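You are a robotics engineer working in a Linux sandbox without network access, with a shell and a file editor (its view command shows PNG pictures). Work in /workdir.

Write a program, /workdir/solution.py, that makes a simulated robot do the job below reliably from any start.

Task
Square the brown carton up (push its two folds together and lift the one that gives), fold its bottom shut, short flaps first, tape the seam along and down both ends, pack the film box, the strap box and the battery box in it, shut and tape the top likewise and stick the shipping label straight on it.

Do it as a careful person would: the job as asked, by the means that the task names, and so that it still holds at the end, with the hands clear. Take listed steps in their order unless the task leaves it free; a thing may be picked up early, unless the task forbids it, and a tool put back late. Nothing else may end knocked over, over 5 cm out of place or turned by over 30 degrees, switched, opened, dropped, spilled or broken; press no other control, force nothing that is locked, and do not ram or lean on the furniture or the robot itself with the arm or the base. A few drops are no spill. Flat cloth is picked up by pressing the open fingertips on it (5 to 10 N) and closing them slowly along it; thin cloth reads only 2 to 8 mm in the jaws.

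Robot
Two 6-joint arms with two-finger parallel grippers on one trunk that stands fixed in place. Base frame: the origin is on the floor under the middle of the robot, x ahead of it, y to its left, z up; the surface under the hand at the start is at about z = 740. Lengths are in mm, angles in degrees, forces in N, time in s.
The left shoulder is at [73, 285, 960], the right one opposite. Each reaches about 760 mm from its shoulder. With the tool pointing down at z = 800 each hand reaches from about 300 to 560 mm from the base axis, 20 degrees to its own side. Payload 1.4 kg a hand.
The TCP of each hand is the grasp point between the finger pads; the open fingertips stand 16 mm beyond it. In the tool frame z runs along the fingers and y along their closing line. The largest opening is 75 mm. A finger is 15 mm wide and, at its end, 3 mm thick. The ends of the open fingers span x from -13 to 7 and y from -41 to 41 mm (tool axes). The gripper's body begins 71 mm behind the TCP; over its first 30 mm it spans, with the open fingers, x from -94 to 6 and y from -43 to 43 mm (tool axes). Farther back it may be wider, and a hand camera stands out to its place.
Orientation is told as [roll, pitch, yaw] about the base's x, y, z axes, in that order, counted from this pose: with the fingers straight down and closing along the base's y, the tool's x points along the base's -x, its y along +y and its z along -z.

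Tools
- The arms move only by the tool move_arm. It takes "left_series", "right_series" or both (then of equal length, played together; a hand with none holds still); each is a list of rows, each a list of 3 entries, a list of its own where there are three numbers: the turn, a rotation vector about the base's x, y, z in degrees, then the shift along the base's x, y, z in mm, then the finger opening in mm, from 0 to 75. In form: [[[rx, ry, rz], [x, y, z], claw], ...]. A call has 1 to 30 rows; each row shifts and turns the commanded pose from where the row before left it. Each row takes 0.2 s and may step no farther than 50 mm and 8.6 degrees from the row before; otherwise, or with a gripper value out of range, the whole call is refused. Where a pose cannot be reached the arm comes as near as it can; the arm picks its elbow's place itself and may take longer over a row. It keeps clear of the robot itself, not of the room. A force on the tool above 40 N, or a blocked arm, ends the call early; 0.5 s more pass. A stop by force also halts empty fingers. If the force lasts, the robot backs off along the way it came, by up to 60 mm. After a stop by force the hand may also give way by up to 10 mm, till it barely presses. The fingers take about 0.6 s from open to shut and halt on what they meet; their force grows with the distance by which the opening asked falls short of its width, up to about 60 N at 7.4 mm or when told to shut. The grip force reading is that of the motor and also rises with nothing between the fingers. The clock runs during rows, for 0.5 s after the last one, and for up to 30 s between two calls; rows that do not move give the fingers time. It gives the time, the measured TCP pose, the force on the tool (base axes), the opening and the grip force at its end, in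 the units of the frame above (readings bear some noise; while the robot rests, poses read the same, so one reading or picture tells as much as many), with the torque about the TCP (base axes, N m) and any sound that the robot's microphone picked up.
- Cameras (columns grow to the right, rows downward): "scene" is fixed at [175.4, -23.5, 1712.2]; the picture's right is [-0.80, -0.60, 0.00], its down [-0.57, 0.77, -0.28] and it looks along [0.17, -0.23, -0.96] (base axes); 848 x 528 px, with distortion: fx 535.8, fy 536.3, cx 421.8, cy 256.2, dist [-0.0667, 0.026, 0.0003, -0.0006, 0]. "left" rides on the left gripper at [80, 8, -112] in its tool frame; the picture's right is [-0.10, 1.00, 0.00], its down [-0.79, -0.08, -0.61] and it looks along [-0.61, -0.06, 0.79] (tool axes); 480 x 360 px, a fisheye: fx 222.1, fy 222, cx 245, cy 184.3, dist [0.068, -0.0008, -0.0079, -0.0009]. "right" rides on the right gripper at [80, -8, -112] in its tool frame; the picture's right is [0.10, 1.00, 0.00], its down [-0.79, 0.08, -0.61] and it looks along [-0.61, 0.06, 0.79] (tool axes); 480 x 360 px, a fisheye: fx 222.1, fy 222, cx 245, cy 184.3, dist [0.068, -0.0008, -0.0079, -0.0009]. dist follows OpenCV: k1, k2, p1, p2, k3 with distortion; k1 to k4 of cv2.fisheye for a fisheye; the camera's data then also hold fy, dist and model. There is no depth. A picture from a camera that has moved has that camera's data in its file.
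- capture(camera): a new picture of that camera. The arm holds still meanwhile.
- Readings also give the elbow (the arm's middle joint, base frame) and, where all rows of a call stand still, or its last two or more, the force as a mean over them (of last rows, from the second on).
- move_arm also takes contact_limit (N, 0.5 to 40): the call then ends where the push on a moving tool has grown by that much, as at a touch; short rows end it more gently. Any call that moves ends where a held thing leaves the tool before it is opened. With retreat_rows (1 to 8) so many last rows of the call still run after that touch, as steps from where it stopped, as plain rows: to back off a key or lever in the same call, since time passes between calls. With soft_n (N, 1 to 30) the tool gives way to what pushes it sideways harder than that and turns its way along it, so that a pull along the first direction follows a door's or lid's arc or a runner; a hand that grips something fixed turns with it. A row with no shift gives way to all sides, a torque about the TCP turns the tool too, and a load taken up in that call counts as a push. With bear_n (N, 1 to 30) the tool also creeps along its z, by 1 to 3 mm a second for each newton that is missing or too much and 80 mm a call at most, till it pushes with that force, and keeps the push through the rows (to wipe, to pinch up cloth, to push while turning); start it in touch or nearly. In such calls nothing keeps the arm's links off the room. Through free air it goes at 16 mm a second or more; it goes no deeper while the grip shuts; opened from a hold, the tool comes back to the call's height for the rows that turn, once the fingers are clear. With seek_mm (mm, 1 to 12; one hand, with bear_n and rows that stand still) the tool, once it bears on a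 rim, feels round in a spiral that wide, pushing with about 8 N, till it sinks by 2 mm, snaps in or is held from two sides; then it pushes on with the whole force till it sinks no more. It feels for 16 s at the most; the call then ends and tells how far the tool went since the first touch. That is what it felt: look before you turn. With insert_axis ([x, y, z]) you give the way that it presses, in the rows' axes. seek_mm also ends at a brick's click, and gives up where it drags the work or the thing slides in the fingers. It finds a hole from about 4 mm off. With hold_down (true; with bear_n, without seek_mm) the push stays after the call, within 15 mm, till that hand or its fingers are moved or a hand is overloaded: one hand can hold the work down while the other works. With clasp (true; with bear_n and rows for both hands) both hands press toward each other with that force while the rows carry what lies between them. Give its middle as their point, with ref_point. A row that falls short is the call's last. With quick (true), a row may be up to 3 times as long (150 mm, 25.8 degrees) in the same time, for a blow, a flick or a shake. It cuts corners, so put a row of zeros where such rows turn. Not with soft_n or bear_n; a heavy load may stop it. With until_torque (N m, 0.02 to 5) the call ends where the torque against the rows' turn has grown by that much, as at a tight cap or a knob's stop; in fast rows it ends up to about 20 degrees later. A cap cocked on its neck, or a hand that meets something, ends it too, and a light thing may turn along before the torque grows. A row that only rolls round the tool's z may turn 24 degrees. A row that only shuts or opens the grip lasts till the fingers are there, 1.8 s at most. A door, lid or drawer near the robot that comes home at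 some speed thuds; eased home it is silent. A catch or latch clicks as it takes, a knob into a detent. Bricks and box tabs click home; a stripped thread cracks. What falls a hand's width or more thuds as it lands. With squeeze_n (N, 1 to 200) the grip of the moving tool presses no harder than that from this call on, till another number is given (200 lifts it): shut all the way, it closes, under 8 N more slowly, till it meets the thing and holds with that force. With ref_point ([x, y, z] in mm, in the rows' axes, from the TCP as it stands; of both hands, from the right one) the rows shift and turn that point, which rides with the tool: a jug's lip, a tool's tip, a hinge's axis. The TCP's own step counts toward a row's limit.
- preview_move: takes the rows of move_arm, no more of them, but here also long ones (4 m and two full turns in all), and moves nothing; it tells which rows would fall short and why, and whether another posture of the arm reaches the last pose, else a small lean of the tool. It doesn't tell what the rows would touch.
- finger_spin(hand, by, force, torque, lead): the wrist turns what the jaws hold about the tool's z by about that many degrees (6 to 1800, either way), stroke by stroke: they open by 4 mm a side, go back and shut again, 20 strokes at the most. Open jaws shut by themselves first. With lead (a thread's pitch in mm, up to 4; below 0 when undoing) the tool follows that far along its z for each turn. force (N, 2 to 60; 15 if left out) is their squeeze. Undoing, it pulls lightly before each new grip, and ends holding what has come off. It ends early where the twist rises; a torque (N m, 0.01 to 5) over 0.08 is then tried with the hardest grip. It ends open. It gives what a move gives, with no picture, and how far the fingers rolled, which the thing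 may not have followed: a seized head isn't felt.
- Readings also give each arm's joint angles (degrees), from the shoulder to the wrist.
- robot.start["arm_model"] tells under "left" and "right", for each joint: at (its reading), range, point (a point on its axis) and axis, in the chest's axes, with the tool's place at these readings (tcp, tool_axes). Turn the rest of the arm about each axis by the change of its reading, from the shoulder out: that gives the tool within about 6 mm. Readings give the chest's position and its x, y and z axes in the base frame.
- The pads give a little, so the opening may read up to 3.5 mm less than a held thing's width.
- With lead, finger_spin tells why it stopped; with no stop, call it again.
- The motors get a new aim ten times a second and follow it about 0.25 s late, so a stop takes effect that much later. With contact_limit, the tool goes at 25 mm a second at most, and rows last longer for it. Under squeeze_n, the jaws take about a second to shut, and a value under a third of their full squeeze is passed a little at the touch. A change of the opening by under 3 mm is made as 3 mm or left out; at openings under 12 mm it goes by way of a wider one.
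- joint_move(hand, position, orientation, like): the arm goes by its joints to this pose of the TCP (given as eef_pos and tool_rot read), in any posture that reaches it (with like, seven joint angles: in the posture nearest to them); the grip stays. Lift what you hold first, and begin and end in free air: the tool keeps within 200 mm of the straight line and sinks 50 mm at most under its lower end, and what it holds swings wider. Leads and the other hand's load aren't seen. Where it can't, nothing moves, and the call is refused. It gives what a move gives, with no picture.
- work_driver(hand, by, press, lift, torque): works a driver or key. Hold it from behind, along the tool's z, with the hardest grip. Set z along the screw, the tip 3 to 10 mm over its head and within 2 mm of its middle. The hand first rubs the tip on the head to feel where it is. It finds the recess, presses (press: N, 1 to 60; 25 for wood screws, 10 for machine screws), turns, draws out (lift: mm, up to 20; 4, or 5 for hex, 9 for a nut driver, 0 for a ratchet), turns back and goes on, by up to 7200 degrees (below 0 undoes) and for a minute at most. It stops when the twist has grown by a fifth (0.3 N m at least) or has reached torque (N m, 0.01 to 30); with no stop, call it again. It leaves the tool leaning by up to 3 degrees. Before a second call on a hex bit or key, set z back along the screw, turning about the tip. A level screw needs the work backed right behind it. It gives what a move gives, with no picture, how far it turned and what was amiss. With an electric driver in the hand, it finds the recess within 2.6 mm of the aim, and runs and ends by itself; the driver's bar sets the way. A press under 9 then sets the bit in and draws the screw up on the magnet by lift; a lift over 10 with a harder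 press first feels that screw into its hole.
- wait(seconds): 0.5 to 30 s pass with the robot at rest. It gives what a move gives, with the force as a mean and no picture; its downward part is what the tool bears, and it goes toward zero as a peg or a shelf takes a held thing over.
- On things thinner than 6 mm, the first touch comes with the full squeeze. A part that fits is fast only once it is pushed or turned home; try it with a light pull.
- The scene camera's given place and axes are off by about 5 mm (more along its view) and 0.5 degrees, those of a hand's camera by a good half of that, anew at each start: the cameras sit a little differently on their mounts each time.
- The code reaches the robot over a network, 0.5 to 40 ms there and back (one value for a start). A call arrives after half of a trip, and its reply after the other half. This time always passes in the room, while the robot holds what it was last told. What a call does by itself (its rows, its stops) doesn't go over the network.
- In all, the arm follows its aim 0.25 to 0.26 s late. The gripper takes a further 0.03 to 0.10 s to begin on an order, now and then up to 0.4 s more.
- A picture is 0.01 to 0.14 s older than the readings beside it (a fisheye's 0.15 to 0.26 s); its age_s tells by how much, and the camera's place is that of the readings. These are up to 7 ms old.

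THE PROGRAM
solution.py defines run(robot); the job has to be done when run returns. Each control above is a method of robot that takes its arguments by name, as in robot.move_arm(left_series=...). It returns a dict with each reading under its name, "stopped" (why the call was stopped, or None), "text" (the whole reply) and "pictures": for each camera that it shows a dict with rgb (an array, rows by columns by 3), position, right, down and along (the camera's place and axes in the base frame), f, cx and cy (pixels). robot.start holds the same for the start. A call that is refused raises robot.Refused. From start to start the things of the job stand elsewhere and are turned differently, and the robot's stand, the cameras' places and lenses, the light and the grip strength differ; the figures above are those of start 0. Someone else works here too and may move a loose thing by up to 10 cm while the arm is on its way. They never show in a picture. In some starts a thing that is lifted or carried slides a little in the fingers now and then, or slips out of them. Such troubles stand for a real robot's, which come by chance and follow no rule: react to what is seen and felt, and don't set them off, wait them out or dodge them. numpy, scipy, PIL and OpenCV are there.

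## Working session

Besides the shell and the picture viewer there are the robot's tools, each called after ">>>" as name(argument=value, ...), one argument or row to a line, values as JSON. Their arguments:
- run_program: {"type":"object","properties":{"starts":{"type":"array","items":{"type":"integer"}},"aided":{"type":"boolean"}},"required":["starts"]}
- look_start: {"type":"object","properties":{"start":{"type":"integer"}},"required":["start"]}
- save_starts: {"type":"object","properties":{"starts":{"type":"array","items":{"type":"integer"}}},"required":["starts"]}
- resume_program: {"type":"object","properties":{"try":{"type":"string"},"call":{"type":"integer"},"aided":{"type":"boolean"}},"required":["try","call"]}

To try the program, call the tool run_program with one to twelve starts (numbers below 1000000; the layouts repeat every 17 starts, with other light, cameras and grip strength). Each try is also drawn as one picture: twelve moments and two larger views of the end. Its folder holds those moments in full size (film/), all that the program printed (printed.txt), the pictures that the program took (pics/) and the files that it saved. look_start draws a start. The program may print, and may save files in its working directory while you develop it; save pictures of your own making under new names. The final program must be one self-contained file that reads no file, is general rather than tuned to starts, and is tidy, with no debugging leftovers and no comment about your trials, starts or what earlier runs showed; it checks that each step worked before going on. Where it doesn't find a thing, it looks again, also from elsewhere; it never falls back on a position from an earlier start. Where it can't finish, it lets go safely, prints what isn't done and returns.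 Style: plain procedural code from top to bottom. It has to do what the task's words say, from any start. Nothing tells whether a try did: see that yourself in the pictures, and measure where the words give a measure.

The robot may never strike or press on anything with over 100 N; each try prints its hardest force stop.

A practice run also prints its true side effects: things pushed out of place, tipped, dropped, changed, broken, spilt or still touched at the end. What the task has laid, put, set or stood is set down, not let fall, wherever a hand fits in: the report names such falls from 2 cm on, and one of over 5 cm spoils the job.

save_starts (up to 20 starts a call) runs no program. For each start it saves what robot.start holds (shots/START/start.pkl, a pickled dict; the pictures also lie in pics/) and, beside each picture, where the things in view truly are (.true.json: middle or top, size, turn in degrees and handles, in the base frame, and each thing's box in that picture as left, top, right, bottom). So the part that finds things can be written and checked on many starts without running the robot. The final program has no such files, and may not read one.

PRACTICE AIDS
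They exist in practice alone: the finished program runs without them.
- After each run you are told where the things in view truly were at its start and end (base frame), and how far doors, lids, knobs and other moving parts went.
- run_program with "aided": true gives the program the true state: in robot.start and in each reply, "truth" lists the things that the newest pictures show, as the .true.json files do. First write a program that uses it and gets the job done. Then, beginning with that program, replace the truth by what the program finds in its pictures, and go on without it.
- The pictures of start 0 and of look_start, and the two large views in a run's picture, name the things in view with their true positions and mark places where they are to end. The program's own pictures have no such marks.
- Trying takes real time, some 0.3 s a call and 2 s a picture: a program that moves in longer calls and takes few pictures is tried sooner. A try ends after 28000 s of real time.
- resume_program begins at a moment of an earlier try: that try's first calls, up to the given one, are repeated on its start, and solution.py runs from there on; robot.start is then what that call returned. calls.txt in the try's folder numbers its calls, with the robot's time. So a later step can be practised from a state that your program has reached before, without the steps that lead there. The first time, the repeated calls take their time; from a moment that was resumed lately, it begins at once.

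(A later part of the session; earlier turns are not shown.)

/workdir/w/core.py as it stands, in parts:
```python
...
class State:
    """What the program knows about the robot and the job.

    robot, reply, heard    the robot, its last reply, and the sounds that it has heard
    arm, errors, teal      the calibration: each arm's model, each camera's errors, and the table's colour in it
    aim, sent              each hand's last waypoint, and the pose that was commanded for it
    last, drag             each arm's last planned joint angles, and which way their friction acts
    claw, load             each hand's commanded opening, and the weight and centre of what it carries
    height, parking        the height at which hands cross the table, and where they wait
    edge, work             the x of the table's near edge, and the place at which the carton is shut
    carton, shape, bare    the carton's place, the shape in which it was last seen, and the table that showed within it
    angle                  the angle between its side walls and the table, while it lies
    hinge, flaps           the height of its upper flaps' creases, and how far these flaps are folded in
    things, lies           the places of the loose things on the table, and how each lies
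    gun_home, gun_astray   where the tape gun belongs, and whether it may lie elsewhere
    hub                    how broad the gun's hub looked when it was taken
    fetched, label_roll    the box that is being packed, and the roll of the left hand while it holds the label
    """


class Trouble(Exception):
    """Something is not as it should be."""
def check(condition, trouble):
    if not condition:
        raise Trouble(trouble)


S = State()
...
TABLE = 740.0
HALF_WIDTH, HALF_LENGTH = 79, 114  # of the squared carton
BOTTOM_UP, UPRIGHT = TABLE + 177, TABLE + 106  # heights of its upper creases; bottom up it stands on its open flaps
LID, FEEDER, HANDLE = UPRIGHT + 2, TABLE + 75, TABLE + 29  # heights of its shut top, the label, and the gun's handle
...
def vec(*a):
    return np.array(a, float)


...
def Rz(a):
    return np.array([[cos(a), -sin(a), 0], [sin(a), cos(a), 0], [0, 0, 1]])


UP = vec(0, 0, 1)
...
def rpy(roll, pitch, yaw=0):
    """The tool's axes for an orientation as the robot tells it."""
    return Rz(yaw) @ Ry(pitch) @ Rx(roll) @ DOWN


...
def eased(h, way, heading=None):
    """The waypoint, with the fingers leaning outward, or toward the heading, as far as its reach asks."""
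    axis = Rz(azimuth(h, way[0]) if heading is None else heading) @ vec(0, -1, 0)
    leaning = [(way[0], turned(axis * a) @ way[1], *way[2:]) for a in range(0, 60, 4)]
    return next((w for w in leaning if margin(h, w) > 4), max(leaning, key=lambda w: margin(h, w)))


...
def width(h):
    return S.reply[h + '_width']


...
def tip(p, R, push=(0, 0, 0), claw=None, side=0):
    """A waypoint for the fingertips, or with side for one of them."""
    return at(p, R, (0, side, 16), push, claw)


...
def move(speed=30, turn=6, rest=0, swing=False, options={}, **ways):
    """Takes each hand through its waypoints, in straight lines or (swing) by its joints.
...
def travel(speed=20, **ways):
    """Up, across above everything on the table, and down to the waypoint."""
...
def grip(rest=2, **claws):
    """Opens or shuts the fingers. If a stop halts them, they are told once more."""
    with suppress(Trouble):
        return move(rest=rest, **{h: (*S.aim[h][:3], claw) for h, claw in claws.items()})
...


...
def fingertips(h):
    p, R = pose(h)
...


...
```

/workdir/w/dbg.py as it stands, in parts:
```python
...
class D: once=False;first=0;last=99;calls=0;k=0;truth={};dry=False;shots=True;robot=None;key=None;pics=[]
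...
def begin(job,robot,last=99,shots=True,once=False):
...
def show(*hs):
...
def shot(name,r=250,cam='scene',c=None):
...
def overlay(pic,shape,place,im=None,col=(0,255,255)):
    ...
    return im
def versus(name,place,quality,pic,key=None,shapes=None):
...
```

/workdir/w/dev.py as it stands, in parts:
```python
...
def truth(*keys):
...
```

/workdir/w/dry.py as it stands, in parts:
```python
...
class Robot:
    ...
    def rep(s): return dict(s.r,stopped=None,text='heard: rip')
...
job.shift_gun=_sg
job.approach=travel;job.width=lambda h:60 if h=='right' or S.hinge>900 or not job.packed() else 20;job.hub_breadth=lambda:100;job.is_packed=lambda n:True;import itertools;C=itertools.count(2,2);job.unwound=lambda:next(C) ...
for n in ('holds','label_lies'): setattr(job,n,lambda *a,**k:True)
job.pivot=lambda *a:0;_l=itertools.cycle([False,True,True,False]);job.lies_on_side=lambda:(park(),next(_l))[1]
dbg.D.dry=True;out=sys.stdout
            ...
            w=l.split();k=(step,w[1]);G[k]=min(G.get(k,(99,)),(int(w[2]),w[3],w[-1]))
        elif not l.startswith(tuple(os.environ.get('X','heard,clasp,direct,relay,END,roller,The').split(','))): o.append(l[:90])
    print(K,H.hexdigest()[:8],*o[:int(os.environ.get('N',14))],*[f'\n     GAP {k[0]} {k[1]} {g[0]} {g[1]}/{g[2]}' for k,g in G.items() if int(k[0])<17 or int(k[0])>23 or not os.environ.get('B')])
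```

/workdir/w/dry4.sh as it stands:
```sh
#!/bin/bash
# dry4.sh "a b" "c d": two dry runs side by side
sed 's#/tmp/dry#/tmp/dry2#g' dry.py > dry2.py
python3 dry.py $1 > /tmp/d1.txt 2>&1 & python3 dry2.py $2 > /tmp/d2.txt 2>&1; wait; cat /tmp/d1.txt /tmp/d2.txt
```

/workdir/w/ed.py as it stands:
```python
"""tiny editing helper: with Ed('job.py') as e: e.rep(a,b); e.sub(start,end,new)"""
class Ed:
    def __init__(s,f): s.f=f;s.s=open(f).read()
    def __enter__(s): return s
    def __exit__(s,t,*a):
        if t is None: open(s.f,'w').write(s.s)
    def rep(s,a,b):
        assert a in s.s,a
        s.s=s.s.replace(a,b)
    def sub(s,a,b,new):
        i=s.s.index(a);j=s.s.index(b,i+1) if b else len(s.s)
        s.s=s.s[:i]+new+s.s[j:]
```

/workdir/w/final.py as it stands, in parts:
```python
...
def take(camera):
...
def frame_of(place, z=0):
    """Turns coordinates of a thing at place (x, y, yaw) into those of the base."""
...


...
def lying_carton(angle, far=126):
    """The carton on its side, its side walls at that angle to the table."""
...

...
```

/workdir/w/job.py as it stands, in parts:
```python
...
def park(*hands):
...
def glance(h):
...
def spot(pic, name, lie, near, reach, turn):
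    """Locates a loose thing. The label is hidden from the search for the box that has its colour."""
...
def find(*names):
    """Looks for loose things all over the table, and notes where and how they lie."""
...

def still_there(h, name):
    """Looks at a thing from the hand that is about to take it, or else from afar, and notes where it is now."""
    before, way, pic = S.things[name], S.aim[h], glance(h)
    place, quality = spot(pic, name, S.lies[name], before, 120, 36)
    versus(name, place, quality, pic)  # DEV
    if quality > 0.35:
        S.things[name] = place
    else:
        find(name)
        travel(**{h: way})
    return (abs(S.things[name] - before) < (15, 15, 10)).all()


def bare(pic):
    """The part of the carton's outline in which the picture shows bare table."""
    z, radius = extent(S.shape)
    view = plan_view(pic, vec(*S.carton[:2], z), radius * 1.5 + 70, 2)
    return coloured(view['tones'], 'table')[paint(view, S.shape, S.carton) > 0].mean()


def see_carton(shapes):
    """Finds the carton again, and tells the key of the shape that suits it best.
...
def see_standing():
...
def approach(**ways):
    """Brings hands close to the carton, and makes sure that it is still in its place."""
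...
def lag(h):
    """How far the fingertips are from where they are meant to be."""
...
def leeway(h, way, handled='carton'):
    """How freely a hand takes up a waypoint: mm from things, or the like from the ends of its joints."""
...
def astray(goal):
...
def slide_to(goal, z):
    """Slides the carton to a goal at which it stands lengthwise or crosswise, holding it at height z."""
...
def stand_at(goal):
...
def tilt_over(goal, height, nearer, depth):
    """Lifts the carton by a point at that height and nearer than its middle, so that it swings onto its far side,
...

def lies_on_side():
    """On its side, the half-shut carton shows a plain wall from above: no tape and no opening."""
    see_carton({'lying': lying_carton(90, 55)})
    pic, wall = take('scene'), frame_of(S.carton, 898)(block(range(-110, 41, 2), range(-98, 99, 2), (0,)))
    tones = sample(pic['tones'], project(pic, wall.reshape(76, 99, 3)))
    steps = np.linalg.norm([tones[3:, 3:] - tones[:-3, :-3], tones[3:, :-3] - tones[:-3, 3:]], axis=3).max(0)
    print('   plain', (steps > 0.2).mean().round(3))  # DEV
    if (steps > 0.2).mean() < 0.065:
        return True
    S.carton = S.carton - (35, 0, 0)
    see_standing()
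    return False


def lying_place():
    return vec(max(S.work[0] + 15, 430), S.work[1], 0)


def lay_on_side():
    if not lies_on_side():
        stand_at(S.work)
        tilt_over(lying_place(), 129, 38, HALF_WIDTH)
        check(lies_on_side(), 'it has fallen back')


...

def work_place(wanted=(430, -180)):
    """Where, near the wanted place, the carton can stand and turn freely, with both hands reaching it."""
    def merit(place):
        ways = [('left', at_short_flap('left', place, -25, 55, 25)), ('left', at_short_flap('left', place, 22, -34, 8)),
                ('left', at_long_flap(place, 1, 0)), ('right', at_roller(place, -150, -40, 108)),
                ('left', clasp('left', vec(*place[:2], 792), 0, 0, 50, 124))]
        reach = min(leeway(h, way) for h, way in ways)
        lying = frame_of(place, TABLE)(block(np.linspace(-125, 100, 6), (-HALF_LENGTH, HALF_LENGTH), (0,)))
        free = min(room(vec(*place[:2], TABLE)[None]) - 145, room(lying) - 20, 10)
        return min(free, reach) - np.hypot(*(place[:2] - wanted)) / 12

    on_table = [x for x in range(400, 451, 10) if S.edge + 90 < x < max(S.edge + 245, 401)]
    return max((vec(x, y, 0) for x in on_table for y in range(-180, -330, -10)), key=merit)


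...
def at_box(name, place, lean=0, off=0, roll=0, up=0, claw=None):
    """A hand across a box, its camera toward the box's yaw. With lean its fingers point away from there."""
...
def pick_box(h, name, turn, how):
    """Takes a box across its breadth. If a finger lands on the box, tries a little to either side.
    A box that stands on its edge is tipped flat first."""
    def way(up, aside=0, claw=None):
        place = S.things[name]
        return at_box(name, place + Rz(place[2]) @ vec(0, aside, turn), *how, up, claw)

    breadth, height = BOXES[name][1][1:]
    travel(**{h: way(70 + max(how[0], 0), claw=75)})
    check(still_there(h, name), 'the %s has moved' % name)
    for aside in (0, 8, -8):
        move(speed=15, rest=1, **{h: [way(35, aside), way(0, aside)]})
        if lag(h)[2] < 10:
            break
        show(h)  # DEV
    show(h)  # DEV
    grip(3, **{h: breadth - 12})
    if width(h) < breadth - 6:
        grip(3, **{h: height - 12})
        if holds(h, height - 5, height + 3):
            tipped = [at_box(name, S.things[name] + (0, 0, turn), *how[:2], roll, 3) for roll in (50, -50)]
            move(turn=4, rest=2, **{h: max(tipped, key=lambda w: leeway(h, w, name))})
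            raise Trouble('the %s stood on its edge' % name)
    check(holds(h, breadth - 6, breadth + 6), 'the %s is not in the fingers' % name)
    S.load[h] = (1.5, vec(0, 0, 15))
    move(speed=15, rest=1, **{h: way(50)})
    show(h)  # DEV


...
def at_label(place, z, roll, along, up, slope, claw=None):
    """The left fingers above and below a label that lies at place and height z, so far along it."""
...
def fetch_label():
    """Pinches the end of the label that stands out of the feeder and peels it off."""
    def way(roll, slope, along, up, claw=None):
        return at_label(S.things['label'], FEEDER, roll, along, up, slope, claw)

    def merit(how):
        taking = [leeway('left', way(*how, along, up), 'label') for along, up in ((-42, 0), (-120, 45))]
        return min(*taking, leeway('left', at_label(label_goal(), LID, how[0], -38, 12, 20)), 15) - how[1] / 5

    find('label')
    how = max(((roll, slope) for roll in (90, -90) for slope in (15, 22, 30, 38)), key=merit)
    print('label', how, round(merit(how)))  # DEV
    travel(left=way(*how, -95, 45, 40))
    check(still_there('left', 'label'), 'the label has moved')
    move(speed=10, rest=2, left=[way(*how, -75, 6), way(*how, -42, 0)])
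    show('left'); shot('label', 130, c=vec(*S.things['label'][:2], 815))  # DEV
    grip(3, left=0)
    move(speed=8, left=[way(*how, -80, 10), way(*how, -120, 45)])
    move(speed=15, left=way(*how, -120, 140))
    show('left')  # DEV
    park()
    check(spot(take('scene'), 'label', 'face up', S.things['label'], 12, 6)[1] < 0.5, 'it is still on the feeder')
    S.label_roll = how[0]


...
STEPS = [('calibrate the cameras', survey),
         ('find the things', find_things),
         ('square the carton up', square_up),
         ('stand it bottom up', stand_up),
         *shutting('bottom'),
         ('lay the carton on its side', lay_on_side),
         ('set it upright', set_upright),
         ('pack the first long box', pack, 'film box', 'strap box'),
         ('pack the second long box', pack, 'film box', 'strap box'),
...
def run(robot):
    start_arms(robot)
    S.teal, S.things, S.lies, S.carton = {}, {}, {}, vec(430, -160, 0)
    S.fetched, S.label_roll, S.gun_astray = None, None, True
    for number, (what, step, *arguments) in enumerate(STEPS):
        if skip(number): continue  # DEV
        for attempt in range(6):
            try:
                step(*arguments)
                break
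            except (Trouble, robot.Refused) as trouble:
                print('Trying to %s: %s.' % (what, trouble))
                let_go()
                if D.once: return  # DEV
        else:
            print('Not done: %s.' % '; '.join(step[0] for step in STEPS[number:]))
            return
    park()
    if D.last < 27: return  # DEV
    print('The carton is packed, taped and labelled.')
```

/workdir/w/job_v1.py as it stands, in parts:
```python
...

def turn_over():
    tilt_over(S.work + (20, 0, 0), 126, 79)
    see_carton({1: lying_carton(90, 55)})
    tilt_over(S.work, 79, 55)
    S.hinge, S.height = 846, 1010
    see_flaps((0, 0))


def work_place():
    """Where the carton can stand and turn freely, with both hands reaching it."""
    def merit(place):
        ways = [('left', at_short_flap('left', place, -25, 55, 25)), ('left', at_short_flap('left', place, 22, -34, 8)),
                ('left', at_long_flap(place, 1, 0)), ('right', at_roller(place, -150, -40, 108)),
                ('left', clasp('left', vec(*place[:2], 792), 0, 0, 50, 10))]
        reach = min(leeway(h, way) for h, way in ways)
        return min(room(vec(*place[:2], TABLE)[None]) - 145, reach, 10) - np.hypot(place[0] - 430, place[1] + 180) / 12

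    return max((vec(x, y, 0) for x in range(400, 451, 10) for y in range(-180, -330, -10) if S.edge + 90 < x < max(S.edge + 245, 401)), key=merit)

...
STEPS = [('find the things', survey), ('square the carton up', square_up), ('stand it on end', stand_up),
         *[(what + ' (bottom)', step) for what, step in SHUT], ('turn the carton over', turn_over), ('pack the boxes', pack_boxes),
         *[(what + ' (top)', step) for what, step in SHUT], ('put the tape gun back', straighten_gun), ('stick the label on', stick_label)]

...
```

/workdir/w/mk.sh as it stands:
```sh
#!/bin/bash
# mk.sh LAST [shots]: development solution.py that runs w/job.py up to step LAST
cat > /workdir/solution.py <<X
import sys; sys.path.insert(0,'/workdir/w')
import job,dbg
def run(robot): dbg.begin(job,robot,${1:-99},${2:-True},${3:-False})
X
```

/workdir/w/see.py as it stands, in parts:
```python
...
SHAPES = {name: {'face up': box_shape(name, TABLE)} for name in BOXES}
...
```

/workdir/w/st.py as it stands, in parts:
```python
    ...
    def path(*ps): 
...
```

View /workdir/w/a.png

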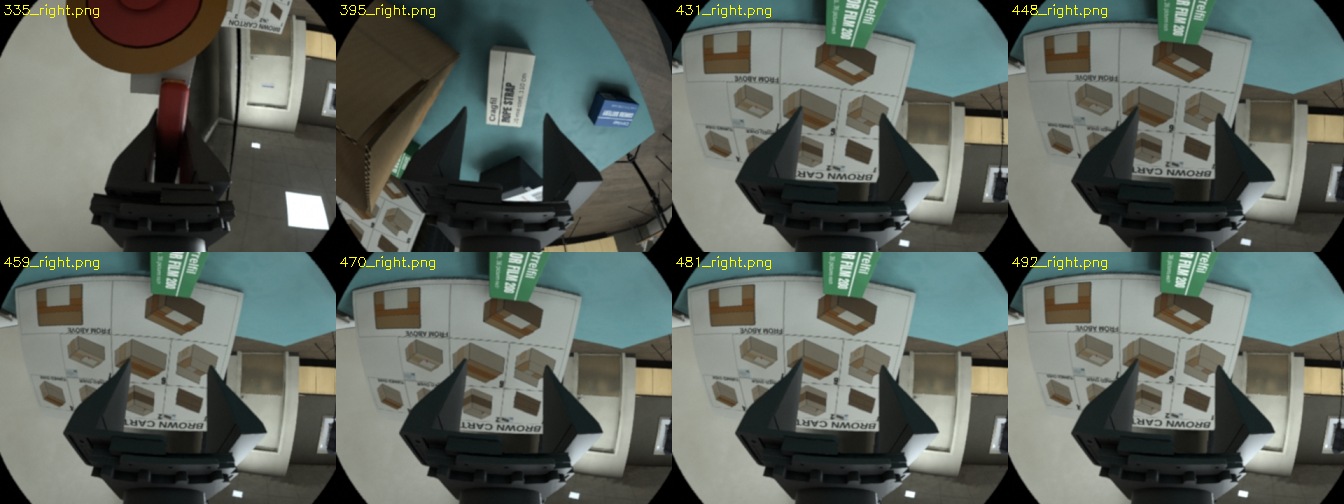

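```bash
cd /workdir/w; python3 - <<'EOF'
from ed import Ed
with Ed('job.py') as e:
    e.sub('def still_there(h, name):','def bare(pic)','''def still_there(h, name):
    """Looks at a thing from the hand that is about to take it, or else from afar, and notes where it is now.
    It is still there if it is where it was expected, or where the last such look showed it."""
    expected, way, pic = S.things[name], S.aim[h], glance(h)
    place, quality = spot(pic, name, S.lies[name], expected, 120, 36)
    versus(name, place, quality, pic)  # DEV
    if quality > 0.35:
        S.things[name] = place
    else:
        find(name)
        travel(**{h: way})
    known, S.glanced[name] = (expected, S.glanced.get(name, expected)), S.things[name]
    return any((abs(S.things[name] - p) < (15, 15, 10)).all() for p in known)


''')
    e.rep("S.teal, S.things, S.lies, S.carton = {}, {}, {}, vec(430, -160, 0)","S.teal, S.things, S.lies, S.glanced, S.carton = {}, {}, {}, {}, vec(430, -160, 0)")
    e.rep('''    travel(**{h: way(70 + max(how[0], 0), claw=75)})
''','''    look = at_box(name, S.things[name] + (0, 0, turn), min(how[0], 15), *how[1:], 70 + max(how[0], 0) / 2, 75)
    travel(**{h: eased(h, look)})
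''')
    e.sub('def lies_on_side():','def lying_place','''def feel_stance():
    """Tells how the half-shut carton stands by how far a fingertip comes down in its middle."""
    see_carton({'lying': lying_carton(90, 55)})
    middle, R = frame_of(S.carton)(-35, 0, 0), rpy(0, -15, 20)
    approach(right=tip(middle + 965 * UP, R, claw=0))
    for z, stance in ((900, 'bottom up'), (878, 'on its side')):
        move(speed=10, rest=2, right=tip(middle + z * UP, R))
        show('right')  # DEV
        if lag('right')[2] > 9:
            break
    else:
        stance = 'upright'
    print('   stance', stance)  # DEV
    move(speed=20, right=tip(middle + 965 * UP, R))
    if stance != 'on its side':
        S.carton, S.hinge = vec(*middle[:2], S.carton[2]), UPRIGHT if stance == 'upright' else BOTTOM_UP
        S.flaps = dict.fromkeys(S.flaps, 0 if stance == 'upright' else 90)
        see_standing()
    return stance


''')
    e.sub('def lay_on_side():','def work_place','''def turn_over():
    """Tilts the carton onto its side, and from there onto its taped bottom."""
    for _ in range(5):
        stance = feel_stance()
        if stance == 'upright':
            S.height = 1010
            return stand_at(S.work)
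        if stance == 'bottom up':
            stand_at(S.work)
            tilt_over(lying_place(), 129, 38, HALF_WIDTH)
        elif astray(lying_place()):
            slide_to(lying_place(), TABLE + 70)
        else:
            tilt_over(S.work, HALF_WIDTH, 21, 55)
    raise Trouble('it keeps falling back')


''')
    e.rep('''         ('lay the carton on its side', lay_on_side),
         ('set it upright', set_upright),
''','''         ('turn the carton over', turn_over),
''')
    e.rep("if D.last < 27: return","if D.last < 26: return")
    e.rep('''    """Pinches the end of the label that stands out of the feeder and peels it off."""
''','''    """Pinches the end of the label that stands out of the feeder and peels it off.
    If the fingers feel the feeder's bar under it, they take it nearer its end."""
''')
    e.sub("    travel(left=way(*how, -95, 45, 40))","    move(speed=8, left=[way(*how, -80, 10)",'''    travel(left=eased('left', way(how[0], 55, -76, 80, 40)))
    check(still_there('left', 'label'), 'the label has moved')
    move(speed=15, left=way(*how, -95, 45))
    move(speed=10, left=[way(*how, -75, 6), way(*how, -42, 0)])
    for along in (-42, -49, -56):
        move(rest=2, left=way(*how, along, 0, 16))
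        grip(3, left=0)
        show('left'); shot('label', 130, c=vec(*S.things['label'][:2], 815))  # DEV
        if width('left') < 2:
            break
    check(width('left') < 2, 'the fingers have caught the feeder')
''')
with Ed('core.py') as e:
    e.rep('''    things, lies           the places of the loose things on the table, and how each lies
''','''    things, lies, glanced  the places of the loose things, how each lies, and where a hand's camera last saw it
''')
with Ed('dry.py') as e:
    e.rep("_l=itertools.cycle([False,True,True,False]);job.lies_on_side=lambda:(park(),next(_l))[1]","""_l=itertools.cycle(['bottom up','on its side','upright']);_fs=job.feel_stance
def _feel():
    c=S.carton;k=next(_l);o=job.lag;n=itertools.count(1);job.lag=lambda h:vec(0,0,20*(next(n)=={'bottom up':1,'on its side':2,'upright':3}[k]))
    if k!='on its side': S.carton=c+(35,0,0)
    r=_fs();job.lag=o;return r
job.feel_stance=_feel""")
    e.rep("job.width=lambda h:60 if h=='right'","job.width=lambda h:0 if S.gun_astray==False and sys._getframe(1).f_code.co_name=='fetch_label' else 60 if h=='right'")
    e.rep("int(k[0])<17 or int(k[0])>23","int(k[0])<16 or int(k[0])>22")
    e.rep("roller,The","roller,The,stance")
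EOF
B=1 ./dry4.sh "3 0 6 1 5" "10 13 15 2 12" | cut -c1-150
cat > t52.py <<'EOF'
import job,dbg
from job import *
def probe():
    def way(roll, slope, along, up, claw=None):
        return at_label(S.things['label'], FEEDER, roll, along, up, slope, claw)
    def merit(how):
        taking = [leeway('left', way(*how, along, up), 'label') for along, up in ((-42, 0), (-120, 45))]
        return min(*taking, 15) - how[1] / 5
    find('label');a=S.things['label']
    how = max(((roll, slope) for roll in (90, -90) for slope in (15, 22, 30, 38)), key=merit)
    E={'scene':a}
    for k,w in (('steep',eased('left', way(how[0], 55, -76, 80, 40))),('mid',way(how[0],max(35,how[1]),-85,60,40)),('graze',way(*how,-95,45,40))):
        (travel if k=='steep' else move)(left=w);pic=glance('left');pl,q=spot(pic,'label','face up',a,120,36);E[k]=pl;print(k,round(q,2));cv2.imwrite(k+'.png',overlay(pic,SHAPES['label']['face up'],pl))
        if k=='steep' and abs(pl-a).max()>25: a=S.things['label']=pl
    S.things['label']=b=E['steep']
    t=D.truth['shipping label'];E['true']=vec(*t['centre'][:2],t['yaw']+90)
    move(speed=10, left=[way(*how, -75, 6), way(*how, -26, 0)])
    for along in range(-26,-60,-4):
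        move(rest=2, left=way(*how, along, 0, 16));grip(3,left=0);show('left');p=fingertips('left')
        if width('left')<2: break
    print('RES',how,along,{k:int(((p-vec(*e[:2],0))@Rz(e[2]))[0]) for k,e in E.items()})
    move(speed=8, left=[way(*how, -80, 10), way(*how, -120, 45)]);move(speed=15, left=way(*how, -120, 140));park()
    print('RES left',round(spot(take('scene'), 'label', 'face up', S.things['label'], 12, 6)[1],2))
def run(robot):
    job.STEPS[2:]=[('probe',probe)];dbg.begin(job,robot,2,False,False)
EOF
cat > ../solution.py <<'EOF'
import sys; sys.path.insert(0,'/workdir/w')
from t52 import run
EOF
```

```text
3 c0598137 squaring place [ 445. -170.    0.] work place [ 430. -180.    0.] PARKLAG left [0 0 0] label (-90, 15) 12
0 90254dcb squaring place [ 420. -270.    0.] work place [ 400. -270.    0.] PARKLAG right [0 0 0] label (-90, 22) 11 
     GAP 3 stand_up:368r -20 trunk/-244,999
6 c2cd6cc8 squaring place [ 445. -220.  -10.] work place [ 430. -220.    0.] PARKLAG left [0 0 0] label (90, 38) 7
1 c6e43128 squaring place [ 445. -290.    0.] work place [ 420. -260.    0.] PARKLAG right [0 0 0] label (-90, 15) 12
5 deab022d squaring place [ 445. -230.  -20.] work place [ 400. -260.    0.] PARKLAG left [0 0 0] label (-90, 38) 7
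10 776f7272 squaring place [ 445. -230.    0.] work place [ 450. -230.    0.] PARKLAG left [0 0 0] label (-90, 15) 12
13 ddf225be squaring place [ 445. -270.    0.] work place [ 400. -260.    0.] PARKLAG right [0 0 0] label (90, 15) 12 
     25 left [462. -75. 938.] [  31.   31.  109.  -15.   37. -119.]
15 d18b1d39 squaring place [ 445. -150.    0.] work place [ 450. -180.    0.] PARKLAG left [0 0 0] label (-90, 15) 12
2 ad0dc7e0 squaring place [ 445. -280.    0.] work place [ 420. -250.    0.] PARKLAG right [0 0 0] label (90, 15) 12
12 cd0271e9 squaring place [ 445. -290.    5.] work place [ 420. -290.    0.] PARKLAG left [0 0 0] label (90, 15) 10 
     25 left [462. -65. 938.] [  30.   30.  110.  -14.   36. -120.]
```

>>> run_program(
  starts=[206,201,208,103,110,102,105,107],
  aided=true,
)

```text
start 206: the program ran to its end; ended at 124 s after 77 calls; force stops 0; side effects: order label is still touched; picture: runs/111_start206/film.png
truly, at the start (base frame, mm): brown carton middle [450.0, -255.0, 742.0], turned -90.0 degrees; film box middle [575.0, -94.0, 759.0], turned 159.0 degrees; brown carton inside top [405.0, -255.0, 818.0], turned -90.0 degrees; strap box middle [371.0, -16.0, 760.0], turned -1.0 degrees; battery box middle [455.0, 103.0, 755.0], turned -18.0 degrees; shipping label middle [555.0, 50.0, 815.0], turned -90.0 degrees; brown carton left bottom flap middle [365.0, -220.0, 748.0], turned to 0.0 degrees (shut 90.0, open 0.0); brown carton front bottom flap middle [361.0, -255.0, 742.0], turned to 0.0 degrees (shut 90.0, open 0.0); brown carton left wall middle [450.0, -220.0, 748.0], turned to 2.0 degrees (shut 90.0, open 0.0); brown carton back bottom flap middle [361.0, -405.0, 751.0], turned to 0.0 degrees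 (shut 90.0, open 0.0); brown carton left top flap middle [535.0, -220.0, 748.0], turned to 0.0 degrees (shut 90.0, open 0.0); brown carton back wall middle [450.0, -405.0, 751.0], turned to 178.0 degrees (shut 90.0, open 0.0); brown carton front top flap middle [539.0, -255.0, 742.0], turned to 0.0 degrees (shut 90.0, open 0.0); brown carton back top flap middle [539.0, -405.0, 751.0], turned to 0.0 degrees (shut 90.0, open 0.0); label feeder middle [581.0, 50.0, 777.0], turned -90.0 degrees
truly, at the end (base frame, mm): brown carton middle [450.0, -255.0, 742.0], turned -90.0 degrees; film box middle [575.0, -94.0, 759.0], turned 159.0 degrees; brown carton inside top [405.0, -255.0, 818.0], turned -90.0 degrees; strap box middle [371.0, -16.0, 760.0], turned -1.0 degrees; battery box middle [455.0, 103.0, 755.0], turned -18.0 degrees; shipping label middle [14.0, 575.0, 1026.0], turned 99.0 degrees
truly, parts that move: brown carton left bottom flap turns from 90 (shut) to 0 (open) degrees: 0 at the start, 0 to 0 on the way, 0 at the end; brown carton front bottom flap turns from 90 (shut) to 0 (open) degrees: 0 at the start, 0 to 0 on the way, 0 at the end; brown carton left wall turns from 90 (shut) to 0 (open) degrees: 2 at the start, 2 to 2 on the way, 2 at the end; brown carton back bottom flap turns from 90 (shut) to 0 (open) degrees: 0 at the start, 0 to 0 on the way, 0 at the end; brown carton left top flap turns from 90 (shut) to 0 (open) degrees: 0 at the start, 0 to 0 on the way, 0 at the end; brown carton back wall turns from 90 (shut) to 0 (open) degrees: 178 at the start, 178 to 178 on the way, 178 at the end; brown carton front top flap turns from 90 (shut) to 0 (open) degrees: 0 at the start, 0 to 0 on the way, 0 at the end; brown carton back top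 flap turns from 90 (shut) to 0 (open) degrees: 0 at the start, 0 to 0 on the way, 0 at the end

start 201: the program ran to its end; ended at 130 s after 81 calls; force stops 0; side effects: order label is still touched; picture: runs/111_start201/film.png
truly, at the start (base frame, mm): brown carton middle [274.0, -119.0, 742.0], turned -89.0 degrees; film box middle [427.0, 43.0, 759.0], turned -26.0 degrees; brown carton inside top [229.0, -120.0, 818.0], turned -89.0 degrees; strap box middle [277.0, 97.0, 760.0], turned -101.0 degrees; battery box middle [266.0, 263.0, 755.0], turned 172.0 degrees; shipping label middle [428.0, 264.0, 815.0], turned -116.0 degrees; label feeder middle [451.0, 252.0, 777.0], turned -116.0 degrees; brown carton front top flap middle [363.0, -117.0, 742.0], turned to 0.0 degrees (shut 90.0, open 0.0); brown carton back top flap middle [367.0, -267.0, 751.0], turned to 0.0 degrees (shut 90.0, open 0.0); brown carton left top flap middle [358.0, -82.0, 748.0], turned to 0.0 degrees (shut 90.0, open 0.0); brown carton back wall middle [278.0, -269.0, 751.0], turned to 178.0 degrees (shut 90.0, open 0.0); brown carton left wall middle [273.0, -84.0, 748.0], turned to 2.0 degrees (shut 90.0, open 0.0); brown carton front bottom flap middle [185.0, -121.0, 742.0], turned to 0.0 degrees (shut 90.0, open 0.0); brown carton left bottom flap middle [188.0, -86.0, 748.0], turned to 0.0 degrees (shut 90.0, open 0.0); brown carton back bottom flap middle [189.0, -271.0, 751.0], turned to 0.0 degrees (shut 90.0, open 0.0); carton leaflet middle [663.0, -126.0, 873.0], turned -102.0 degrees
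truly, at the end (base frame, mm): brown carton middle [274.0, -119.0, 742.0], turned -89.0 degrees; film box middle [427.0, 43.0, 759.0], turned -26.0 degrees; brown carton inside top [229.0, -120.0, 818.0], turned -89.0 degrees; strap box middle [277.0, 97.0, 760.0], turned -101.0 degrees; battery box middle [266.0, 263.0, 755.0], turned 172.0 degrees; shipping label middle [-4.0, 571.0, 1023.0], turned -80.0 degrees
truly, parts that move: brown carton front top flap turns from 90 (shut) to 0 (open) degrees: 0 at the start, 0 to 0 on the way, 0 at the end; brown carton back top flap turns from 90 (shut) to 0 (open) degrees: 0 at the start, 0 to 0 on the way, 0 at the end; brown carton left top flap turns from 90 (shut) to 0 (open) degrees: 0 at the start, 0 to 0 on the way, 0 at the end; brown carton back wall turns from 90 (shut) to 0 (open) degrees: 178 at the start, 178 to 178 on the way, 178 at the end; brown carton left wall turns from 90 (shut) to 0 (open) degrees: 2 at the start, 2 to 2 on the way, 2 at the end; brown carton front bottom flap turns from 90 (shut) to 0 (open) degrees: 0 at the start, 0 to 0 on the way, 0 at the end; brown carton left bottom flap turns from 90 (shut) to 0 (open) degrees: 0 at the start, 0 to 0 on the way, 0 at the end; brown carton back bottom flap turns from 90 (shut) to 0 (open) degrees: 0 at the start, 0 to 0 on the way, 0 at the end

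start 208: the program ran to its end; ended at 120 s after 75 calls; force stops 0; side effects: order label is still touched; picture: runs/111_start208/film.png
truly, at the start (base frame, mm): film box middle [505.0, 111.0, 759.0], turned 12.0 degrees; brown carton inside top [385.0, -95.0, 818.0], turned -87.0 degrees; strap box middle [359.0, 144.0, 760.0], turned 35.0 degrees; battery box middle [299.0, 252.0, 755.0], turned -76.0 degrees; shipping label middle [504.0, 303.0, 815.0], turned -73.0 degrees; brown carton front bottom flap middle [340.0, -97.0, 742.0], turned to 0.0 degrees (shut 90.0, open 0.0); brown carton left bottom flap middle [343.0, -62.0, 748.0], turned to 0.0 degrees (shut 90.0, open 0.0); brown carton back bottom flap middle [349.0, -247.0, 751.0], turned to 0.0 degrees (shut 90.0, open 0.0); brown carton left wall middle [427.0, -57.0, 748.0], turned to 2.0 degrees (shut 90.0, open 0.0); brown carton back wall middle [437.0, -242.0, 751.0], turned to 178.0 degrees (shut 90.0, open 0.0); brown carton left top flap middle [512.0, -53.0, 748.0], turned to 0.0 degrees (shut 90.0, open 0.0); brown carton front top flap middle [518.0, -87.0, 742.0], turned to 0.0 degrees (shut 90.0, open 0.0); brown carton back top flap middle [526.0, -237.0, 751.0], turned to 0.0 degrees (shut 90.0, open 0.0); label feeder middle [528.0, 310.0, 777.0], turned -73.0 degrees; red tape gun middle [414.0, -466.0, 769.0], turned 10.0 degrees
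truly, at the end (base frame, mm): brown carton middle [429.0, -92.0, 742.0], turned -87.0 degrees; film box middle [505.0, 111.0, 759.0], turned 12.0 degrees; brown carton inside top [385.0, -95.0, 818.0], turned -87.0 degrees; strap box middle [359.0, 144.0, 760.0], turned 35.0 degrees; battery box middle [299.0, 252.0, 755.0], turned -76.0 degrees; shipping label middle [7.0, 584.0, 1025.0], turned 100.0 degrees
truly, parts that move: brown carton front bottom flap turns from 90 (shut) to 0 (open) degrees: 0 at the start, 0 to 0 on the way, 0 at the end; brown carton left bottom flap turns from 90 (shut) to 0 (open) degrees: 0 at the start, 0 to 0 on the way, 0 at the end; brown carton back bottom flap turns from 90 (shut) to 0 (open) degrees: 0 at the start, 0 to 0 on the way, 0 at the end; brown carton left wall turns from 90 (shut) to 0 (open) degrees: 2 at the start, 2 to 2 on the way, 2 at the end; brown carton back wall turns from 90 (shut) to 0 (open) degrees: 178 at the start, 178 to 178 on the way, 178 at the end; brown carton left top flap turns from 90 (shut) to 0 (open) degrees: 0 at the start, 0 to 0 on the way, 0 at the end; brown carton front top flap turns from 90 (shut) to 0 (open) degrees: 0 at the start, 0 to 0 on the way, 0 at the end; brown carton back top flap turns from 90 (shut) to 0 (open) degrees: 0 at the start, 0 to 0 on the way, 0 at the end

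start 103: the program ran to its end; ended at 135 s after 81 calls; force stops 0; side effects: order label is still touched; picture: runs/111_start103/film.png
truly, at the start (base frame, mm): brown carton middle [489.0, -273.0, 742.0], turned -110.0 degrees; film box middle [607.0, -103.0, 759.0], turned -176.0 degrees; brown carton inside top [447.0, -258.0, 818.0], turned -110.0 degrees; strap box middle [463.0, -73.0, 760.0], turned 5.0 degrees; battery box middle [518.0, 119.0, 755.0], turned 5.0 degrees; shipping label middle [705.0, 29.0, 815.0], turned -98.0 degrees; brown carton back bottom flap middle [355.0, -384.0, 751.0], turned to 0.0 degrees (shut 90.0, open 0.0); brown carton right bottom flap middle [347.0, -418.0, 744.0], turned to -0.0 degrees (shut 90.0, open 0.0); brown carton front bottom flap middle [406.0, -243.0, 742.0], turned to 0.0 degrees (shut 90.0, open 0.0); brown carton left bottom flap middle [421.0, -211.0, 748.0], turned to 0.0 degrees (shut 90.0, open 0.0); brown carton back wall middle [439.0, -414.0, 751.0], turned to 178.0 degrees (shut 90.0, open 0.0); brown carton left wall middle [501.0, -240.0, 748.0], turned to 2.0 degrees (shut 90.0, open 0.0); brown carton back top flap middle [522.0, -444.0, 751.0], turned to 0.0 degrees (shut 90.0, open 0.0); brown carton front top flap middle [573.0, -303.0, 742.0], turned to 0.0 degrees (shut 90.0, open 0.0); brown carton left top flap middle [581.0, -269.0, 748.0], turned to 0.0 degrees (shut 90.0, open 0.0); red tape gun middle [514.0, -666.0, 769.0], turned 10.0 degrees
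truly, at the end (base frame, mm): brown carton middle [489.0, -273.0, 742.0], turned -110.0 degrees; film box middle [607.0, -103.0, 759.0], turned -176.0 degrees; brown carton inside top [447.0, -258.0, 818.0], turned -110.0 degrees; strap box middle [463.0, -73.0, 760.0], turned 5.0 degrees; battery box middle [518.0, 119.0, 755.0], turned 5.0 degrees; shipping label middle [-3.0, 583.0, 1024.0], turned 100.0 degrees
truly, parts that move: brown carton back bottom flap turns from 90 (shut) to 0 (open) degrees: 0 at the start, 0 to 0 on the way, 0 at the end; brown carton right bottom flap turns from 90 (shut) to 0 (open) degrees: -0 at the start, -0 to -0 on the way, -0 at the end; brown carton front bottom flap turns from 90 (shut) to 0 (open) degrees: 0 at the start, 0 to 0 on the way, 0 at the end; brown carton left bottom flap turns from 90 (shut) to 0 (open) degrees: 0 at the start, 0 to 0 on the way, 0 at the end; brown carton back wall turns from 90 (shut) to 0 (open) degrees: 178 at the start, 178 to 178 on the way, 178 at the end; brown carton left wall turns from 90 (shut) to 0 (open) degrees: 2 at the start, 2 to 2 on the way, 2 at the end; brown carton back top flap turns from 90 (shut) to 0 (open) degrees: 0 at the start, 0 to 0 on the way, 0 at the end; brown carton front top flap turns from 90 (shut) to 0 (open) degrees: 0 at the start, 0 to 0 on the way, 0 at the end

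start 110: the program ran to its end; ended at 120 s after 75 calls; force stops 0; side effects: order label is still touched; picture: runs/111_start110/film.png
truly, at the start (base frame, mm): brown carton middle [475.0, -157.0, 742.0], turned -91.0 degrees; film box middle [542.0, 49.0, 759.0], turned -7.0 degrees; brown carton inside top [430.0, -156.0, 818.0], turned -91.0 degrees; strap box middle [399.0, 57.0, 760.0], turned -156.0 degrees; battery box middle [361.0, 163.0, 755.0], turned -52.0 degrees; shipping label middle [530.0, 216.0, 815.0], turned -103.0 degrees; brown carton left bottom flap middle [390.0, -121.0, 748.0], turned to 0.0 degrees (shut 90.0, open 0.0); brown carton front bottom flap middle [386.0, -156.0, 742.0], turned to 0.0 degrees (shut 90.0, open 0.0); brown carton left wall middle [475.0, -122.0, 748.0], turned to 2.0 degrees (shut 90.0, open 0.0); brown carton back bottom flap middle [383.0, -305.0, 751.0], turned to 0.0 degrees (shut 90.0, open 0.0); brown carton back wall middle [472.0, -307.0, 751.0], turned to 178.0 degrees (shut 90.0, open 0.0); brown carton left top flap middle [560.0, -124.0, 748.0], turned to 0.0 degrees (shut 90.0, open 0.0); brown carton front top flap middle [563.0, -159.0, 742.0], turned to 0.0 degrees (shut 90.0, open 0.0); brown carton back top flap middle [560.0, -309.0, 751.0], turned to 0.0 degrees (shut 90.0, open 0.0); label feeder middle [555.0, 211.0, 777.0], turned -103.0 degrees
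truly, at the end (base frame, mm): film box middle [542.0, 49.0, 759.0], turned -7.0 degrees; brown carton inside top [430.0, -156.0, 818.0], turned -91.0 degrees; strap box middle [399.0, 57.0, 760.0], turned -156.0 degrees; battery box middle [361.0, 163.0, 755.0], turned -52.0 degrees; shipping label middle [9.0, 581.0, 1016.0], turned -80.0 degrees
truly, parts that move: brown carton left bottom flap turns from 90 (shut) to 0 (open) degrees: 0 at the start, 0 to 0 on the way, 0 at the end; brown carton front bottom flap turns from 90 (shut) to 0 (open) degrees: 0 at the start, 0 to 0 on the way, 0 at the end; brown carton left wall turns from 90 (shut) to 0 (open) degrees: 2 at the start, 2 to 2 on the way, 2 at the end; brown carton back bottom flap turns from 90 (shut) to 0 (open) degrees: 0 at the start, 0 to 0 on the way, 0 at the end; brown carton back wall turns from 90 (shut) to 0 (open) degrees: 178 at the start, 178 to 178 on the way, 178 at the end; brown carton left top flap turns from 90 (shut) to 0 (open) degrees: 0 at the start, 0 to 0 on the way, 0 at the end; brown carton front top flap turns from 90 (shut) to 0 (open) degrees: 0 at the start, 0 to 0 on the way, 0 at the end; brown carton back top flap turns from 90 (shut) to 0 (open) degrees: 0 at the start, 0 to 0 on the way, 0 at the end

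start 102: the program ran to its end; ended at 123 s after 75 calls; force stops 0; side effects: order label is still touched; picture: runs/111_start102/film.png
truly, at the start (base frame, mm): brown carton middle [317.0, -256.0, 742.0], turned -65.0 degrees; film box middle [485.0, -88.0, 759.0], turned 177.0 degrees; brown carton inside top [276.0, -274.0, 818.0], turned -65.0 degrees; strap box middle [314.0, -70.0, 760.0], turned 33.0 degrees; battery box middle [304.0, 76.0, 755.0], turned 45.0 degrees; shipping label middle [493.0, 83.0, 815.0], turned -116.0 degrees; brown carton back bottom flap middle [298.0, -429.0, 751.0], turned to 0.0 degrees (shut 90.0, open 0.0); brown carton back wall middle [379.0, -392.0, 751.0], turned to 178.0 degrees (shut 90.0, open 0.0); brown carton back top flap middle [460.0, -355.0, 751.0], turned to 0.0 degrees (shut 90.0, open 0.0); brown carton front bottom flap middle [236.0, -293.0, 742.0], turned to 0.0 degrees (shut 90.0, open 0.0); brown carton left bottom flap middle [225.0, -259.0, 748.0], turned to 0.0 degrees (shut 90.0, open 0.0); brown carton left wall middle [302.0, -224.0, 748.0], turned to 2.0 degrees (shut 90.0, open 0.0); brown carton front top flap middle [398.0, -219.0, 742.0], turned to 0.0 degrees (shut 90.0, open 0.0); brown carton left top flap middle [380.0, -189.0, 748.0], turned to 0.0 degrees (shut 90.0, open 0.0); red tape gun middle [364.0, -666.0, 769.0], turned 10.0 degrees; label feeder middle [516.0, 72.0, 777.0], turned -116.0 degrees
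truly, at the end (base frame, mm): brown carton middle [317.0, -256.0, 742.0], turned -65.0 degrees; film box middle [485.0, -88.0, 759.0], turned 177.0 degrees; brown carton inside top [276.0, -274.0, 818.0], turned -65.0 degrees; strap box middle [314.0, -70.0, 760.0], turned 33.0 degrees; battery box middle [304.0, 76.0, 755.0], turned 45.0 degrees; shipping label middle [8.0, 578.0, 1026.0], turned -79.0 degrees; brown carton back bottom flap middle [298.0, -429.0, 751.0], turned to 0.0 degrees (shut 90.0, open 0.0)
truly, parts that move: brown carton back bottom flap turns from 90 (shut) to 0 (open) degrees: 0 at the start, 0 to 0 on the way, 0 at the end; brown carton back wall turns from 90 (shut) to 0 (open) degrees: 178 at the start, 178 to 178 on the way, 178 at the end; brown carton back top flap turns from 90 (shut) to 0 (open) degrees: 0 at the start, 0 to 0 on the way, 0 at the end; brown carton front bottom flap turns from 90 (shut) to 0 (open) degrees: 0 at the start, 0 to 0 on the way, 0 at the end; brown carton left bottom flap turns from 90 (shut) to 0 (open) degrees: 0 at the start, 0 to 0 on the way, 0 at the end; brown carton left wall turns from 90 (shut) to 0 (open) degrees: 2 at the start, 2 to 2 on the way, 2 at the end; brown carton front top flap turns from 90 (shut) to 0 (open) degrees: 0 at the start, 0 to 0 on the way, 0 at the end; brown carton left top flap turns from 90 (shut) to 0 (open) degrees: 0 at the start, 0 to 0 on the way, 0 at the end

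start 105: the program ran to its end; ended at 124 s after 77 calls; force stops 0; side effects: order label is still touched; picture: runs/111_start105/film.png
truly, at the start (base frame, mm): brown carton middle [458.0, -169.0, 742.0], turned -97.0 degrees; film box middle [540.0, 37.0, 759.0], turned -99.0 degrees; brown carton inside top [413.0, -163.0, 818.0], turned -97.0 degrees; strap box middle [375.0, 62.0, 760.0], turned 147.0 degrees; battery box middle [533.0, 206.0, 755.0], turned 91.0 degrees; shipping label middle [653.0, 169.0, 815.0], turned -125.0 degrees; brown carton front bottom flap middle [369.0, -157.0, 742.0], turned to 0.0 degrees (shut 90.0, open 0.0); brown carton left bottom flap middle [378.0, -123.0, 748.0], turned to 0.0 degrees (shut 90.0, open 0.0); brown carton left wall middle [462.0, -134.0, 748.0], turned to 2.0 degrees (shut 90.0, open 0.0); brown carton back bottom flap middle [350.0, -306.0, 751.0], turned to 0.0 degrees (shut 90.0, open 0.0); brown carton back wall middle [439.0, -317.0, 751.0], turned to 178.0 degrees (shut 90.0, open 0.0); brown carton left top flap middle [546.0, -144.0, 748.0], turned to 0.0 degrees (shut 90.0, open 0.0); brown carton front top flap middle [546.0, -180.0, 742.0], turned to 0.0 degrees (shut 90.0, open 0.0); brown carton back top flap middle [527.0, -328.0, 751.0], turned to 0.0 degrees (shut 90.0, open 0.0); carton leaflet middle [760.0, -244.0, 873.0], turned -94.0 degrees
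truly, at the end (base frame, mm): brown carton middle [458.0, -169.0, 742.0], turned -97.0 degrees; film box middle [540.0, 37.0, 759.0], turned -99.0 degrees; brown carton inside top [413.0, -163.0, 818.0], turned -97.0 degrees; strap box middle [375.0, 62.0, 760.0], turned 147.0 degrees; battery box middle [533.0, 206.0, 755.0], turned 91.0 degrees; shipping label middle [-3.0, 589.0, 1024.0], turned -80.0 degrees
truly, parts that move: brown carton front bottom flap turns from 90 (shut) to 0 (open) degrees: 0 at the start, 0 to 0 on the way, 0 at the end; brown carton left bottom flap turns from 90 (shut) to 0 (open) degrees: 0 at the start, 0 to 0 on the way, 0 at the end; brown carton left wall turns from 90 (shut) to 0 (open) degrees: 2 at the start, 2 to 2 on the way, 2 at the end; brown carton back bottom flap turns from 90 (shut) to 0 (open) degrees: 0 at the start, 0 to 0 on the way, 0 at the end; brown carton back wall turns from 90 (shut) to 0 (open) degrees: 178 at the start, 178 to 178 on the way, 178 at the end; brown carton left top flap turns from 90 (shut) to 0 (open) degrees: 0 at the start, 0 to 0 on the way, 0 at the end; brown carton front top flap turns from 90 (shut) to 0 (open) degrees: 0 at the start, 0 to 0 on the way, 0 at the end; brown carton back top flap turns from 90 (shut) to 0 (open) degrees: 0 at the start, 0 to 0 on the way, 0 at the end

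start 107: the program ran to its end; ended at 120 s after 75 calls; force stops 0; side effects: order label is still touched; picture: runs/111_start107/film.png
truly, at the start (base frame, mm): brown carton middle [360.0, -220.0, 742.0], turned -78.0 degrees; film box middle [563.0, -100.0, 759.0], turned -13.0 degrees; brown carton inside top [316.0, -230.0, 818.0], turned -78.0 degrees; strap box middle [355.0, -21.0, 760.0], turned -143.0 degrees; battery box middle [267.0, 148.0, 755.0], turned -52.0 degrees; shipping label middle [496.0, 157.0, 815.0], turned -104.0 degrees; brown carton left bottom flap middle [270.0, -204.0, 748.0], turned to 0.0 degrees (shut 90.0, open 0.0); brown carton left wall middle [353.0, -186.0, 748.0], turned to 2.0 degrees (shut 90.0, open 0.0); brown carton front bottom flap middle [273.0, -239.0, 742.0], turned to 0.0 degrees (shut 90.0, open 0.0); brown carton left top flap middle [436.0, -168.0, 748.0], turned to 0.0 degrees (shut 90.0, open 0.0); brown carton front top flap middle [447.0, -202.0, 742.0], turned to 0.0 degrees (shut 90.0, open 0.0); brown carton back bottom flap middle [305.0, -385.0, 751.0], turned to 0.0 degrees (shut 90.0, open 0.0); brown carton back wall middle [392.0, -367.0, 751.0], turned to 178.0 degrees (shut 90.0, open 0.0); brown carton back top flap middle [478.0, -348.0, 751.0], turned to 0.0 degrees (shut 90.0, open 0.0); label feeder middle [521.0, 151.0, 777.0], turned -104.0 degrees; red tape gun middle [414.0, -616.0, 769.0], turned 10.0 degrees
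truly, at the end (base frame, mm): film box middle [563.0, -100.0, 759.0], turned -13.0 degrees; brown carton inside top [316.0, -230.0, 818.0], turned -78.0 degrees; strap box middle [355.0, -21.0, 760.0], turned -143.0 degrees; battery box middle [267.0, 148.0, 755.0], turned -52.0 degrees; shipping label middle [-3.0, 584.0, 1020.0], turned -79.0 degrees
truly, parts that move: brown carton left bottom flap turns from 90 (shut) to 0 (open) degrees: 0 at the start, 0 to 0 on the way, 0 at the end; brown carton left wall turns from 90 (shut) to 0 (open) degrees: 2 at the start, 2 to 2 on the way, 2 at the end; brown carton front bottom flap turns from 90 (shut) to 0 (open) degrees: 0 at the start, 0 to 0 on the way, 0 at the end; brown carton left top flap turns from 90 (shut) to 0 (open) degrees: 0 at the start, 0 to 0 on the way, 0 at the end; brown carton front top flap turns from 90 (shut) to 0 (open) degrees: 0 at the start, 0 to 0 on the way, 0 at the end; brown carton back bottom flap turns from 90 (shut) to 0 (open) degrees: 0 at the start, 0 to 0 on the way, 0 at the end; brown carton back wall turns from 90 (shut) to 0 (open) degrees: 178 at the start, 178 to 178 on the way, 178 at the end; brown carton back top flap turns from 90 (shut) to 0 (open) degrees: 0 at the start, 0 to 0 on the way, 0 at the end
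```

```bash
cd /workdir/runs; for d in 111_*; do echo $d $(grep -h "RES\|^steep\|^mid\|^graze\|Trying\|UNREACH" $d/log.txt | tr '\n' ' ') $(grep "^ l tip" $d/log.txt | sed 's/.* w//' | tr '\n' ' '); done
```

```text
111_start102 steep 0.73 mid 0.71 graze 0.76 RES (-90, 22) -30 {'scene': -34, 'steep': -32, 'mid': -29, 'graze': -36, 'true': -46} RES left 0.11 6.0 0.1
111_start103 steep 0.77 mid 0.77 graze 0.84 RES (90, 15) -38 {'scene': -27, 'steep': -37, 'mid': -42, 'graze': -45, 'true': -27} RES left 0.13 5.5 4.9 4.3 0.2
111_start105 steep 0.75 mid 0.74 graze 0.7 RES (-90, 15) -34 {'scene': -30, 'steep': -34, 'mid': -33, 'graze': -35, 'true': -26} RES left 0.14 5.1 4.2 0.2
111_start107 steep 0.72 mid 0.67 graze 0.69 RES (-90, 30) -30 {'scene': -29, 'steep': -28, 'mid': -24, 'graze': -27, 'true': -30} RES left 0.08 6.8 0.3
111_start110 steep 0.73 mid 0.71 graze 0.67 RES (-90, 22) -30 {'scene': -32, 'steep': -31, 'mid': -28, 'graze': -28, 'true': -37} RES left 0.16 6.4 0.3
111_start201 steep 0.79 mid 0.79 graze 0.79 RES (-90, 38) -34 {'scene': -29, 'steep': -32, 'mid': -31, 'graze': -31, 'true': -28} RES left 0.13 9.1 7.7 0.2
111_start206 steep 0.8 mid 0.81 graze 0.84 RES (90, 30) -34 {'scene': -30, 'steep': -32, 'mid': -32, 'graze': -33, 'true': -39} RES left 0.14 8.1 7.0 0.4
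111_start208 steep 0.79 mid 0.78 graze 0.81 RES (90, 22) -30 {'scene': -33, 'steep': -32, 'mid': -30, 'graze': -30, 'true': -34} RES left 0.24 6.6 0.3
```

```bash
cd /workdir/w; ./mk.sh 99 True False; cat sum.py | head -30
```

```text
"""sum.py RUNPREFIX : compact troubles per run"""
import sys,glob,re,os
for d in sorted(glob.glob('/workdir/runs/'+sys.argv[1]+'*')):
    f=d+'/log.txt'
    if not os.path.exists(f): f=d+'/printed.txt'
    o=[];s=''
    for l in open(f):
        l=l.strip()
        if l.startswith('== step'): w=l.split();s=w[2]+'@'+w[4];continue
        m=None
        if l.startswith('Trying'):
            m='!'+l.split(': ',1)[1][:-1]
            if f.endswith('printed.txt'): m=l[10:-1]
            if 'an arm was stopped' in m and s: m=None
        elif l.startswith('STOP'):
            m=('L' if 'left hand' in l else 'R')+('-slip' if 'held thing' in l else '-blocked' if 'blocked' in l else '-body' if "robot's body" in l else '-reach' if 'out of reach' in l else l[4:40])
            if s.startswith('3@') and m=='R-slip' or s.startswith('2@') and m=='R-blocked': m=None
        elif l.startswith('Not done'): m='FAILED'
        elif l.startswith('The carton is'): m='DONE';s=''
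        elif l.startswith('Traceback'): m='CRASH'
        if m:
            m=m.replace('the ','').replace(' is ',' ').replace(' has ',' ')
            if o and o[-1][:2]==[s,m]: o[-1][2]+=1
            else: o.append([s,m,1])
    k=int(d.split('start')[-1]);t='';last=None
    for s,m,n in o: t+=(f' [{s}]' if s!=last and s else '')+' '+m+(f'x{n}' if n>1 else '');last=s
    print(f'{k}(L{k%17}):{t}')
```

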